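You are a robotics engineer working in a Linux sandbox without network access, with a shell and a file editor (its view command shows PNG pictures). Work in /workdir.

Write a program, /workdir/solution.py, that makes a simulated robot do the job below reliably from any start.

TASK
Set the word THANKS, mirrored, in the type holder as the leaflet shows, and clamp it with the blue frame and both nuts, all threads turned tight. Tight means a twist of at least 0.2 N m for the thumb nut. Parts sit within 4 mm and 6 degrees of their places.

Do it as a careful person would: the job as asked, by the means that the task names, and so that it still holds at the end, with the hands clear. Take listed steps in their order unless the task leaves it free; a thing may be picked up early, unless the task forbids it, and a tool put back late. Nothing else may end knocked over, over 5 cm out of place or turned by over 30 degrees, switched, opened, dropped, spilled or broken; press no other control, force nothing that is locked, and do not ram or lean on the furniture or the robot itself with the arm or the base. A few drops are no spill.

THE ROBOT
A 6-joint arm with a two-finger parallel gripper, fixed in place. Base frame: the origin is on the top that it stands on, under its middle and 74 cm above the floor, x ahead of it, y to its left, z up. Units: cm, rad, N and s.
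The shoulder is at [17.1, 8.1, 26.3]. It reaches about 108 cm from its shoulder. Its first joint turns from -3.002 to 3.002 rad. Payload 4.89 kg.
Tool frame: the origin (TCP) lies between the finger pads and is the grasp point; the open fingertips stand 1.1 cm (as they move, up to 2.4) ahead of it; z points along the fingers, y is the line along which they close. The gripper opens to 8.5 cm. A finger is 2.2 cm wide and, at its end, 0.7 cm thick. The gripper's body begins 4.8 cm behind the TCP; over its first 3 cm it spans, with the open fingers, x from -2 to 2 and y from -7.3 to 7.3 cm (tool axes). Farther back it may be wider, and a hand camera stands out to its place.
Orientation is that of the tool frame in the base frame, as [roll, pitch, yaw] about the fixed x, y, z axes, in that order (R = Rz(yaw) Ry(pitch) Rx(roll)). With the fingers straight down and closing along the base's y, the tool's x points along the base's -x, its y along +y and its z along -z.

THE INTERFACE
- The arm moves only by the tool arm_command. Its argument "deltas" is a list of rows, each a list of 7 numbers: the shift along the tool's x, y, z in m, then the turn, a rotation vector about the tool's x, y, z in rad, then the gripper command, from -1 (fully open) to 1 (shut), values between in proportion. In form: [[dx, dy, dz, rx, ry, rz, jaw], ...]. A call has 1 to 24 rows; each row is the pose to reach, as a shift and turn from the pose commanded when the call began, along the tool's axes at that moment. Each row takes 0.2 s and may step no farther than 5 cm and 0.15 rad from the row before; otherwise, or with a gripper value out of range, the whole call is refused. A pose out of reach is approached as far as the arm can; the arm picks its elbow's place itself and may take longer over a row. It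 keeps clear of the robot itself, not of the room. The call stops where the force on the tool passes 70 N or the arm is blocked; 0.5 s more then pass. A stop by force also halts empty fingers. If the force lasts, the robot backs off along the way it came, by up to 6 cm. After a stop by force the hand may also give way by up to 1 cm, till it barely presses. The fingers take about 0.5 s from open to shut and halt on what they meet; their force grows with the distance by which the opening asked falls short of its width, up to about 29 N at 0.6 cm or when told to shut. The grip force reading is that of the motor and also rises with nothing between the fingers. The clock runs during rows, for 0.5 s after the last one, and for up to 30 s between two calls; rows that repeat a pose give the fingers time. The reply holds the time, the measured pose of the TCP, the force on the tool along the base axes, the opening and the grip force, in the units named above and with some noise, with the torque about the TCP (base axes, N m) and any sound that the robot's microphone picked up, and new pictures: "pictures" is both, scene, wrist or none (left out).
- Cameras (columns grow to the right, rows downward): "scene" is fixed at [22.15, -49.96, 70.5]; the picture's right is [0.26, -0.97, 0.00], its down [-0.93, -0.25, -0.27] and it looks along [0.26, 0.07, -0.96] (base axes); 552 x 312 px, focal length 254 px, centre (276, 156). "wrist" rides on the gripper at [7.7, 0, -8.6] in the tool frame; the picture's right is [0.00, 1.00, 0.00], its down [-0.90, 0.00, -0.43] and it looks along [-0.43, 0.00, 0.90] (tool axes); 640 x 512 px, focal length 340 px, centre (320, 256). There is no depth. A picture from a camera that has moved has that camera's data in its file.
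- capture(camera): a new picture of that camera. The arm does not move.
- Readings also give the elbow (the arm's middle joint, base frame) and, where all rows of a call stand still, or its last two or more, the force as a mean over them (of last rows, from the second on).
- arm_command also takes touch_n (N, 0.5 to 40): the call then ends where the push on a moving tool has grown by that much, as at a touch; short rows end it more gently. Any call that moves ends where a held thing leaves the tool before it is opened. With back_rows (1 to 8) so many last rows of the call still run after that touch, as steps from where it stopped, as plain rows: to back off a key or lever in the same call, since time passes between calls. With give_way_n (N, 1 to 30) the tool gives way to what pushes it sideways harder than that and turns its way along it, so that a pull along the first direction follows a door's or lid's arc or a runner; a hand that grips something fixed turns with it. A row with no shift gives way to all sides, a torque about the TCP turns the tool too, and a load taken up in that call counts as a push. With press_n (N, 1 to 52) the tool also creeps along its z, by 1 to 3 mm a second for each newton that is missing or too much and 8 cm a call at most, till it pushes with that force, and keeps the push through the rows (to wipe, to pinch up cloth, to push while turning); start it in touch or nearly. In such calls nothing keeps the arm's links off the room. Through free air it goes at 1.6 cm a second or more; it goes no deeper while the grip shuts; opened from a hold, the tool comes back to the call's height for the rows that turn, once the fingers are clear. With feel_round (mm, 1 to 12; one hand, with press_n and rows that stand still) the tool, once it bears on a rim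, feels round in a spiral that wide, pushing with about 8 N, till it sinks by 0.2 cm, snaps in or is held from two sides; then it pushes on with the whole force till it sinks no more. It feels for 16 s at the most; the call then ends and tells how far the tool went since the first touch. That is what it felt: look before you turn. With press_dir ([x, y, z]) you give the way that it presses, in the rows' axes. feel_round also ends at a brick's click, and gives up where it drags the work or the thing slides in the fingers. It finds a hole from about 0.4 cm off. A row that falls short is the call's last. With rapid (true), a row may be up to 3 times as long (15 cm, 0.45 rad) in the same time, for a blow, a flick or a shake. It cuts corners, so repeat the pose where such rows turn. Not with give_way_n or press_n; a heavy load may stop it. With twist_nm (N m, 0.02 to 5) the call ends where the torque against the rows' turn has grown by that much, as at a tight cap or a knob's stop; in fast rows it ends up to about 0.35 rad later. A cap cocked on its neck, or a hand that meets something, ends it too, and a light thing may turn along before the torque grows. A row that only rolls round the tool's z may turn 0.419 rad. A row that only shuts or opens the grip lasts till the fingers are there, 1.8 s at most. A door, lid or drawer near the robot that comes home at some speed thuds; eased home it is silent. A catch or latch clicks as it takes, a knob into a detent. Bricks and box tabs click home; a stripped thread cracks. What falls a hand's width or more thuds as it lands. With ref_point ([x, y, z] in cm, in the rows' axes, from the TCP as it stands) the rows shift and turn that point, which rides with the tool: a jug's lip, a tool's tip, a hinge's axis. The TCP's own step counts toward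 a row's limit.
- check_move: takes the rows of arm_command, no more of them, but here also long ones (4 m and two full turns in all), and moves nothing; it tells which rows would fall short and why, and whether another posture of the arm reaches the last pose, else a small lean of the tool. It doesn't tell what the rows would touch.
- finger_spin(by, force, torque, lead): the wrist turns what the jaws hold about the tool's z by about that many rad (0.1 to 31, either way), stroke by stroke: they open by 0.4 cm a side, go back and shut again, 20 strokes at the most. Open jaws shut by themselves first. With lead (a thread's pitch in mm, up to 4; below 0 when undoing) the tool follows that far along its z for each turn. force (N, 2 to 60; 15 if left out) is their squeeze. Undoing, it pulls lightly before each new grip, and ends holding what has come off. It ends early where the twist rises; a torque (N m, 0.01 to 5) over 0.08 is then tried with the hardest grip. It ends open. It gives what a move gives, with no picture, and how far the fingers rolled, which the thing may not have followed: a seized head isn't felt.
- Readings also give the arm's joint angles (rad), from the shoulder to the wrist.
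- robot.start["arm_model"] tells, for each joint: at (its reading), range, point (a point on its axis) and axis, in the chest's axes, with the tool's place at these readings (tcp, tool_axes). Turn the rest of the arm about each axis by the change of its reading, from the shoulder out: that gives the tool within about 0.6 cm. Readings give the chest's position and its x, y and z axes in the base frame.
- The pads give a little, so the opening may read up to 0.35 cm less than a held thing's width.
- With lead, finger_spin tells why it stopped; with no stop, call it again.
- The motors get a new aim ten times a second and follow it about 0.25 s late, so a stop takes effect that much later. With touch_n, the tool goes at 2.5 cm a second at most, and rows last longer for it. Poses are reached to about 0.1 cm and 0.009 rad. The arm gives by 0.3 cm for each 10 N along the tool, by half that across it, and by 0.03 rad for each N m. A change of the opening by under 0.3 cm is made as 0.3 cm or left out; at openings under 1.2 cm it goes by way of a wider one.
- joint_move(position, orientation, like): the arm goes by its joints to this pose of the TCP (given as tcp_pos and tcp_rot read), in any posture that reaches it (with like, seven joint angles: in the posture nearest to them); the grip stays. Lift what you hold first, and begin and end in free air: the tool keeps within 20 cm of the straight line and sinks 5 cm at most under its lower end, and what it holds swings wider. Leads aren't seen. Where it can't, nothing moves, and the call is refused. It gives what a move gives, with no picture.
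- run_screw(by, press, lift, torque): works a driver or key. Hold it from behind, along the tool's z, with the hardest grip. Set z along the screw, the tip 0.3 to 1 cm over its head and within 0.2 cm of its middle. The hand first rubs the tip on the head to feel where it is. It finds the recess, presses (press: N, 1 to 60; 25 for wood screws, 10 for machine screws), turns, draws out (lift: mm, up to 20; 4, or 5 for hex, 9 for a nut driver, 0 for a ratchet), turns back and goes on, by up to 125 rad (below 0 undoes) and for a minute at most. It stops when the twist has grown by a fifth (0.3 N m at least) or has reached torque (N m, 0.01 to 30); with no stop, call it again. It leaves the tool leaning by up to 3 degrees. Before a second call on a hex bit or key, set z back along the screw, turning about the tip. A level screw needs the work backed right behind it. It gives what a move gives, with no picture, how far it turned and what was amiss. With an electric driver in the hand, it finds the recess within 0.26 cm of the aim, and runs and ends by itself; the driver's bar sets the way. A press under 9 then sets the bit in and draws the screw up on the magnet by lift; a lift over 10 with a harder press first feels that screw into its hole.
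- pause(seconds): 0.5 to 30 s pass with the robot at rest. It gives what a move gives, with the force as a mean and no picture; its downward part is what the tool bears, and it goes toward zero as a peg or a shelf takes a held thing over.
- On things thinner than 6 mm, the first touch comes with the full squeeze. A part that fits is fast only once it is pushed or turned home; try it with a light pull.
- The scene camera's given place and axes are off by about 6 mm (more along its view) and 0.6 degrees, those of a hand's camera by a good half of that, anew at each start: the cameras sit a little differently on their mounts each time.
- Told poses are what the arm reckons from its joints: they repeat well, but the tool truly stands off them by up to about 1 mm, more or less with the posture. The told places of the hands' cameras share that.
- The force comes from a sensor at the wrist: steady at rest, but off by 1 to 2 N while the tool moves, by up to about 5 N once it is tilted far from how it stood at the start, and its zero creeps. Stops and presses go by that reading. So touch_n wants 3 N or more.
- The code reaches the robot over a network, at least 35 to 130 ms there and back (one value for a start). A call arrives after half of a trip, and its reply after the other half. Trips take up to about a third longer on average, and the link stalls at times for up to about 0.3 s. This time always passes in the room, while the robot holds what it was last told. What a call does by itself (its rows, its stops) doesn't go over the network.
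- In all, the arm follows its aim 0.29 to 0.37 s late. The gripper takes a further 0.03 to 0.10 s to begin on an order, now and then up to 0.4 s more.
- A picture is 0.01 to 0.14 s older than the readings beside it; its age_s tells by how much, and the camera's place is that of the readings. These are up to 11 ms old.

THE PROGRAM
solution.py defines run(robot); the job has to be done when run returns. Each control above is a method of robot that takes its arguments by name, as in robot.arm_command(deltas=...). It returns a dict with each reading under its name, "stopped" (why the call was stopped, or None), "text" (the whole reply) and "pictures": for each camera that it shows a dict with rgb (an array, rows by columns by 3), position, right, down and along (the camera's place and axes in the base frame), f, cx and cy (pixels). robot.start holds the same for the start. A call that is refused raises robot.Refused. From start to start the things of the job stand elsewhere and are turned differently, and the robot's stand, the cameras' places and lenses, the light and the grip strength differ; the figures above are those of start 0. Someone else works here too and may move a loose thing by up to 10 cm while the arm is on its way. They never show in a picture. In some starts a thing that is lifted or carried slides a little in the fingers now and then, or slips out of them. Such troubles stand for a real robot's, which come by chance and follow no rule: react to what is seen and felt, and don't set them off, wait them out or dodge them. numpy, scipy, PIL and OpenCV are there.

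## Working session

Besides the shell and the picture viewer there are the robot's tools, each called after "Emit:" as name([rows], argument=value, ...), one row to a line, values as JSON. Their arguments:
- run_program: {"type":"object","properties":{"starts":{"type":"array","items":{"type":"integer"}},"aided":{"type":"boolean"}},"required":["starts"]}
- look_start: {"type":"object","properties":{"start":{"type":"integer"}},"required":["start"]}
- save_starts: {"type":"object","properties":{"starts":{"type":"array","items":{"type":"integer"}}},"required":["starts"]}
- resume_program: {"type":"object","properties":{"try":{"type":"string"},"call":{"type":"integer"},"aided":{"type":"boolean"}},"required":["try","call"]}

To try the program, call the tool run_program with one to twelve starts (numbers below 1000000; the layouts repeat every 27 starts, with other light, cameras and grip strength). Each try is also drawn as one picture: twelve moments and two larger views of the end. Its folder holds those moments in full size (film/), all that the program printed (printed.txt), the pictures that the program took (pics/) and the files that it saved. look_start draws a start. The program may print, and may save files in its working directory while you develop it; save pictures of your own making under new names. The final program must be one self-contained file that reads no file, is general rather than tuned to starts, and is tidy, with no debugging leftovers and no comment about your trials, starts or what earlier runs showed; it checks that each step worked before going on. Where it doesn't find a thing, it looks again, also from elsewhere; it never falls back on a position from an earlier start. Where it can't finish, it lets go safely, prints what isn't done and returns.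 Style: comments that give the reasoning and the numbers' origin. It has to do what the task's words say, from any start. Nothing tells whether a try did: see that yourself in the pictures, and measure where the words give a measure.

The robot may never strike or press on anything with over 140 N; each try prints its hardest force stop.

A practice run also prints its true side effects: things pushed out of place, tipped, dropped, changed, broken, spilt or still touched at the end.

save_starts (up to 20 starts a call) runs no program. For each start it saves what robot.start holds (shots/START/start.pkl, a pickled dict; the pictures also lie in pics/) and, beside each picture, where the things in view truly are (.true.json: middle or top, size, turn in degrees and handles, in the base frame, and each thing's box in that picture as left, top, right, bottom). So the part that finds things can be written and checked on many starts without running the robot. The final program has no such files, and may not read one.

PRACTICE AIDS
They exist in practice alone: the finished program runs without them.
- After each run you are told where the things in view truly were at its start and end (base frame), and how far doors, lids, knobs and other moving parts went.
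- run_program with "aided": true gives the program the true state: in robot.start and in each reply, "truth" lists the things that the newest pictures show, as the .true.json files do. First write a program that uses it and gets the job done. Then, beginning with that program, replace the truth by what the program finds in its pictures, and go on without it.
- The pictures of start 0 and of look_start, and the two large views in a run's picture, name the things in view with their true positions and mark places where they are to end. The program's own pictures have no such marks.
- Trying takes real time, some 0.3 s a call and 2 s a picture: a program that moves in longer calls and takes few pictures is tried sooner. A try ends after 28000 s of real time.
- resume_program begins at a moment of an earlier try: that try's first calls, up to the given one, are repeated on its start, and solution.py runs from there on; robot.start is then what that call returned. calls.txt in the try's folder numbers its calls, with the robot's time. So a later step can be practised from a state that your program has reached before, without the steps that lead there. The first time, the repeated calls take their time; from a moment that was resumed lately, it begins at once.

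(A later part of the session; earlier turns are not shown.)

View /workdir/sheet_037_038.png

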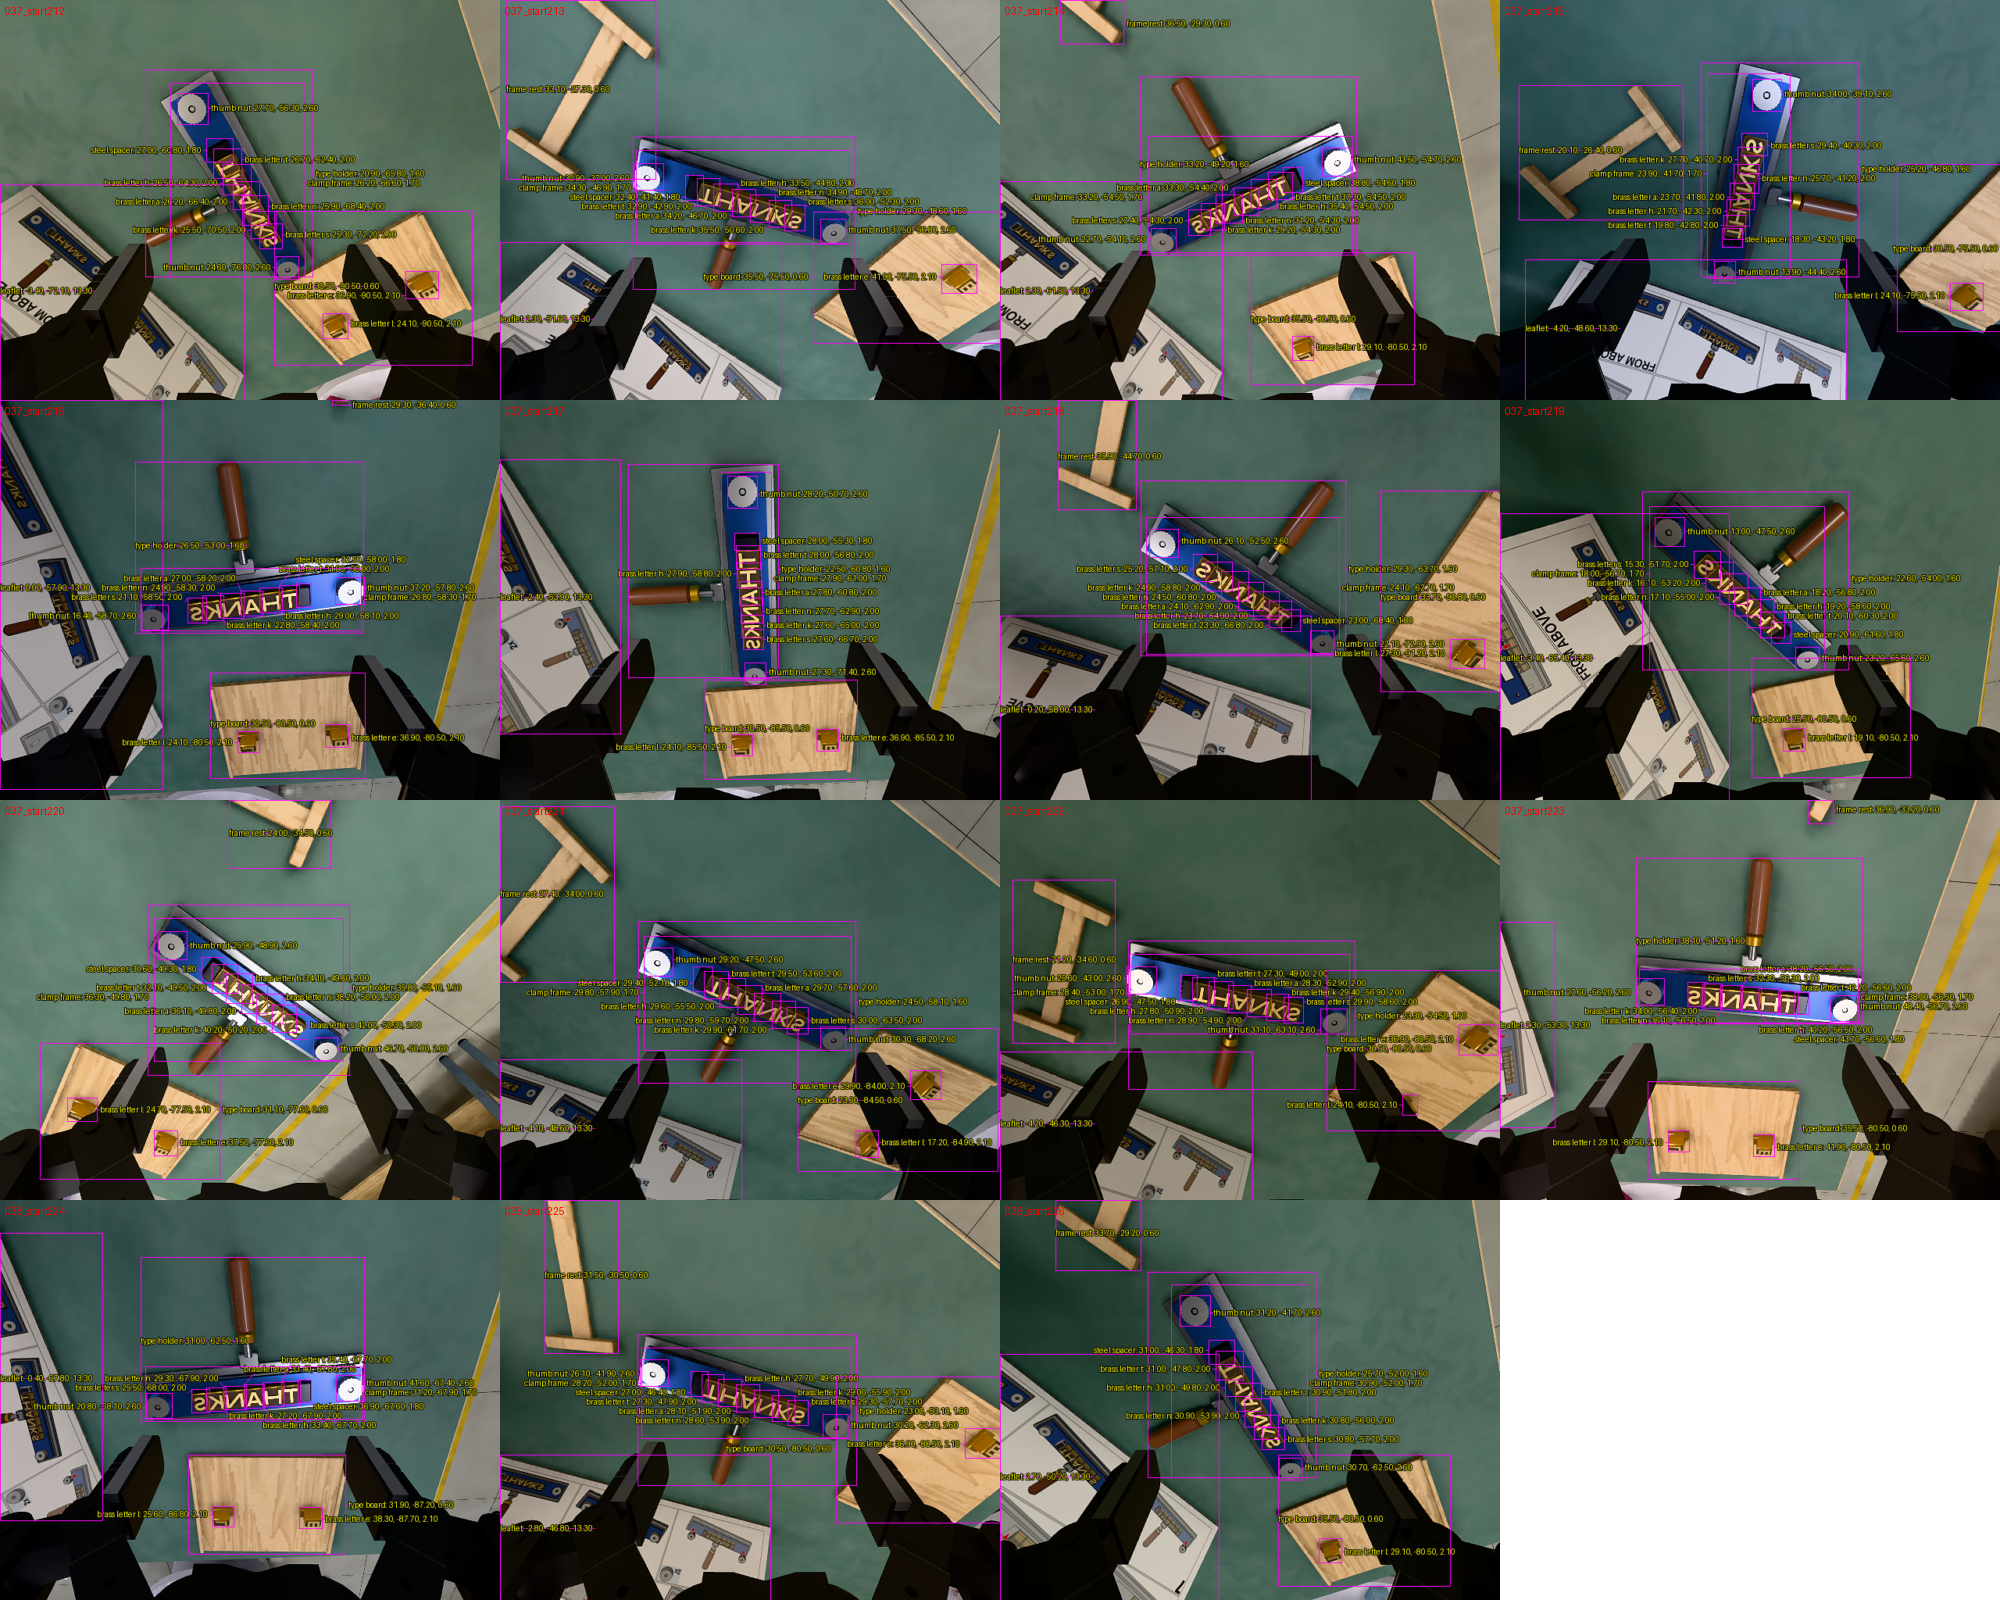

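View /workdir/runs/038_start224/film.png

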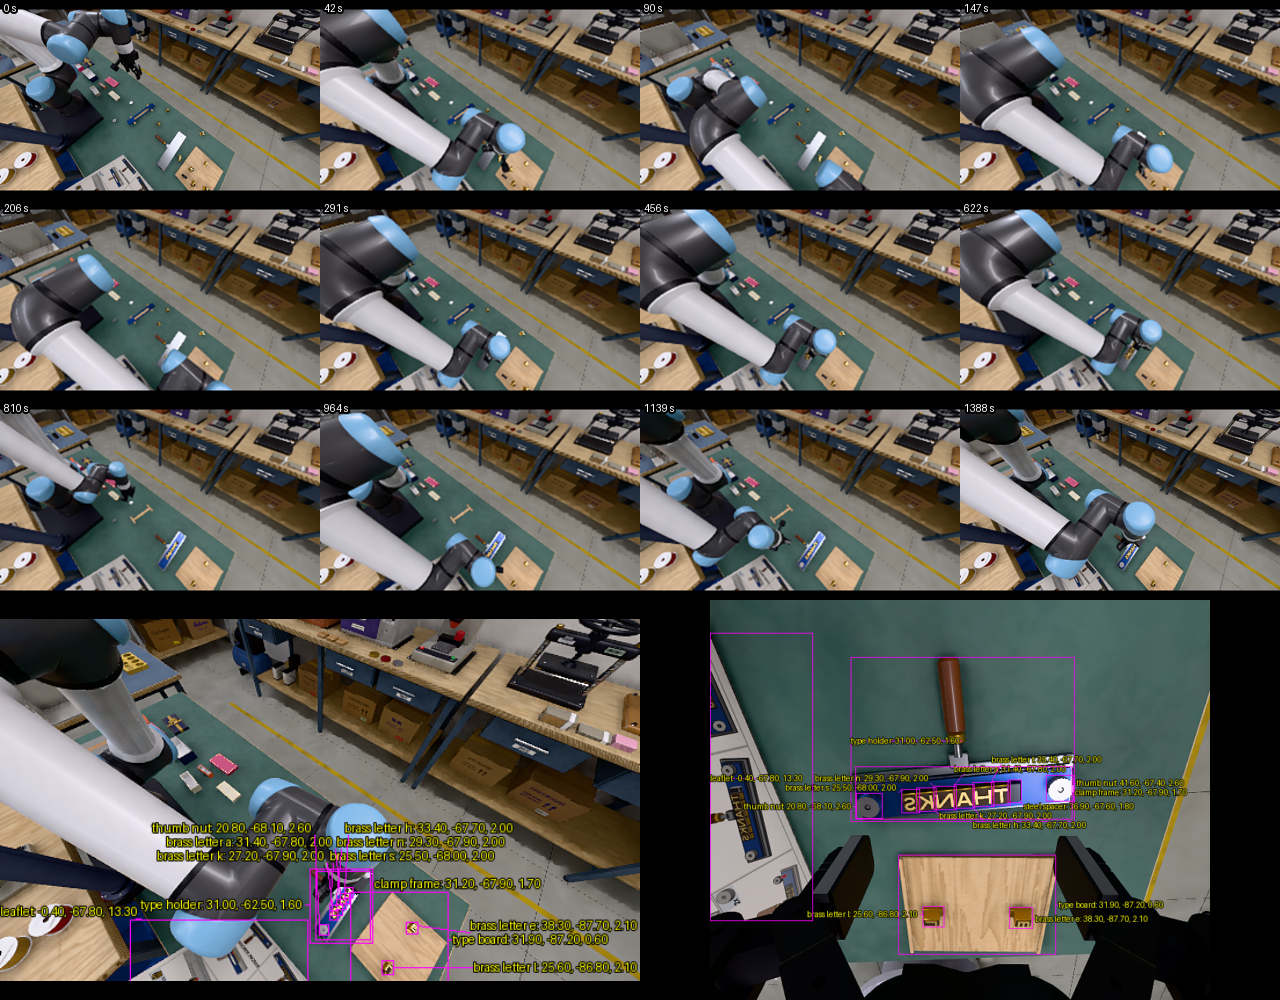

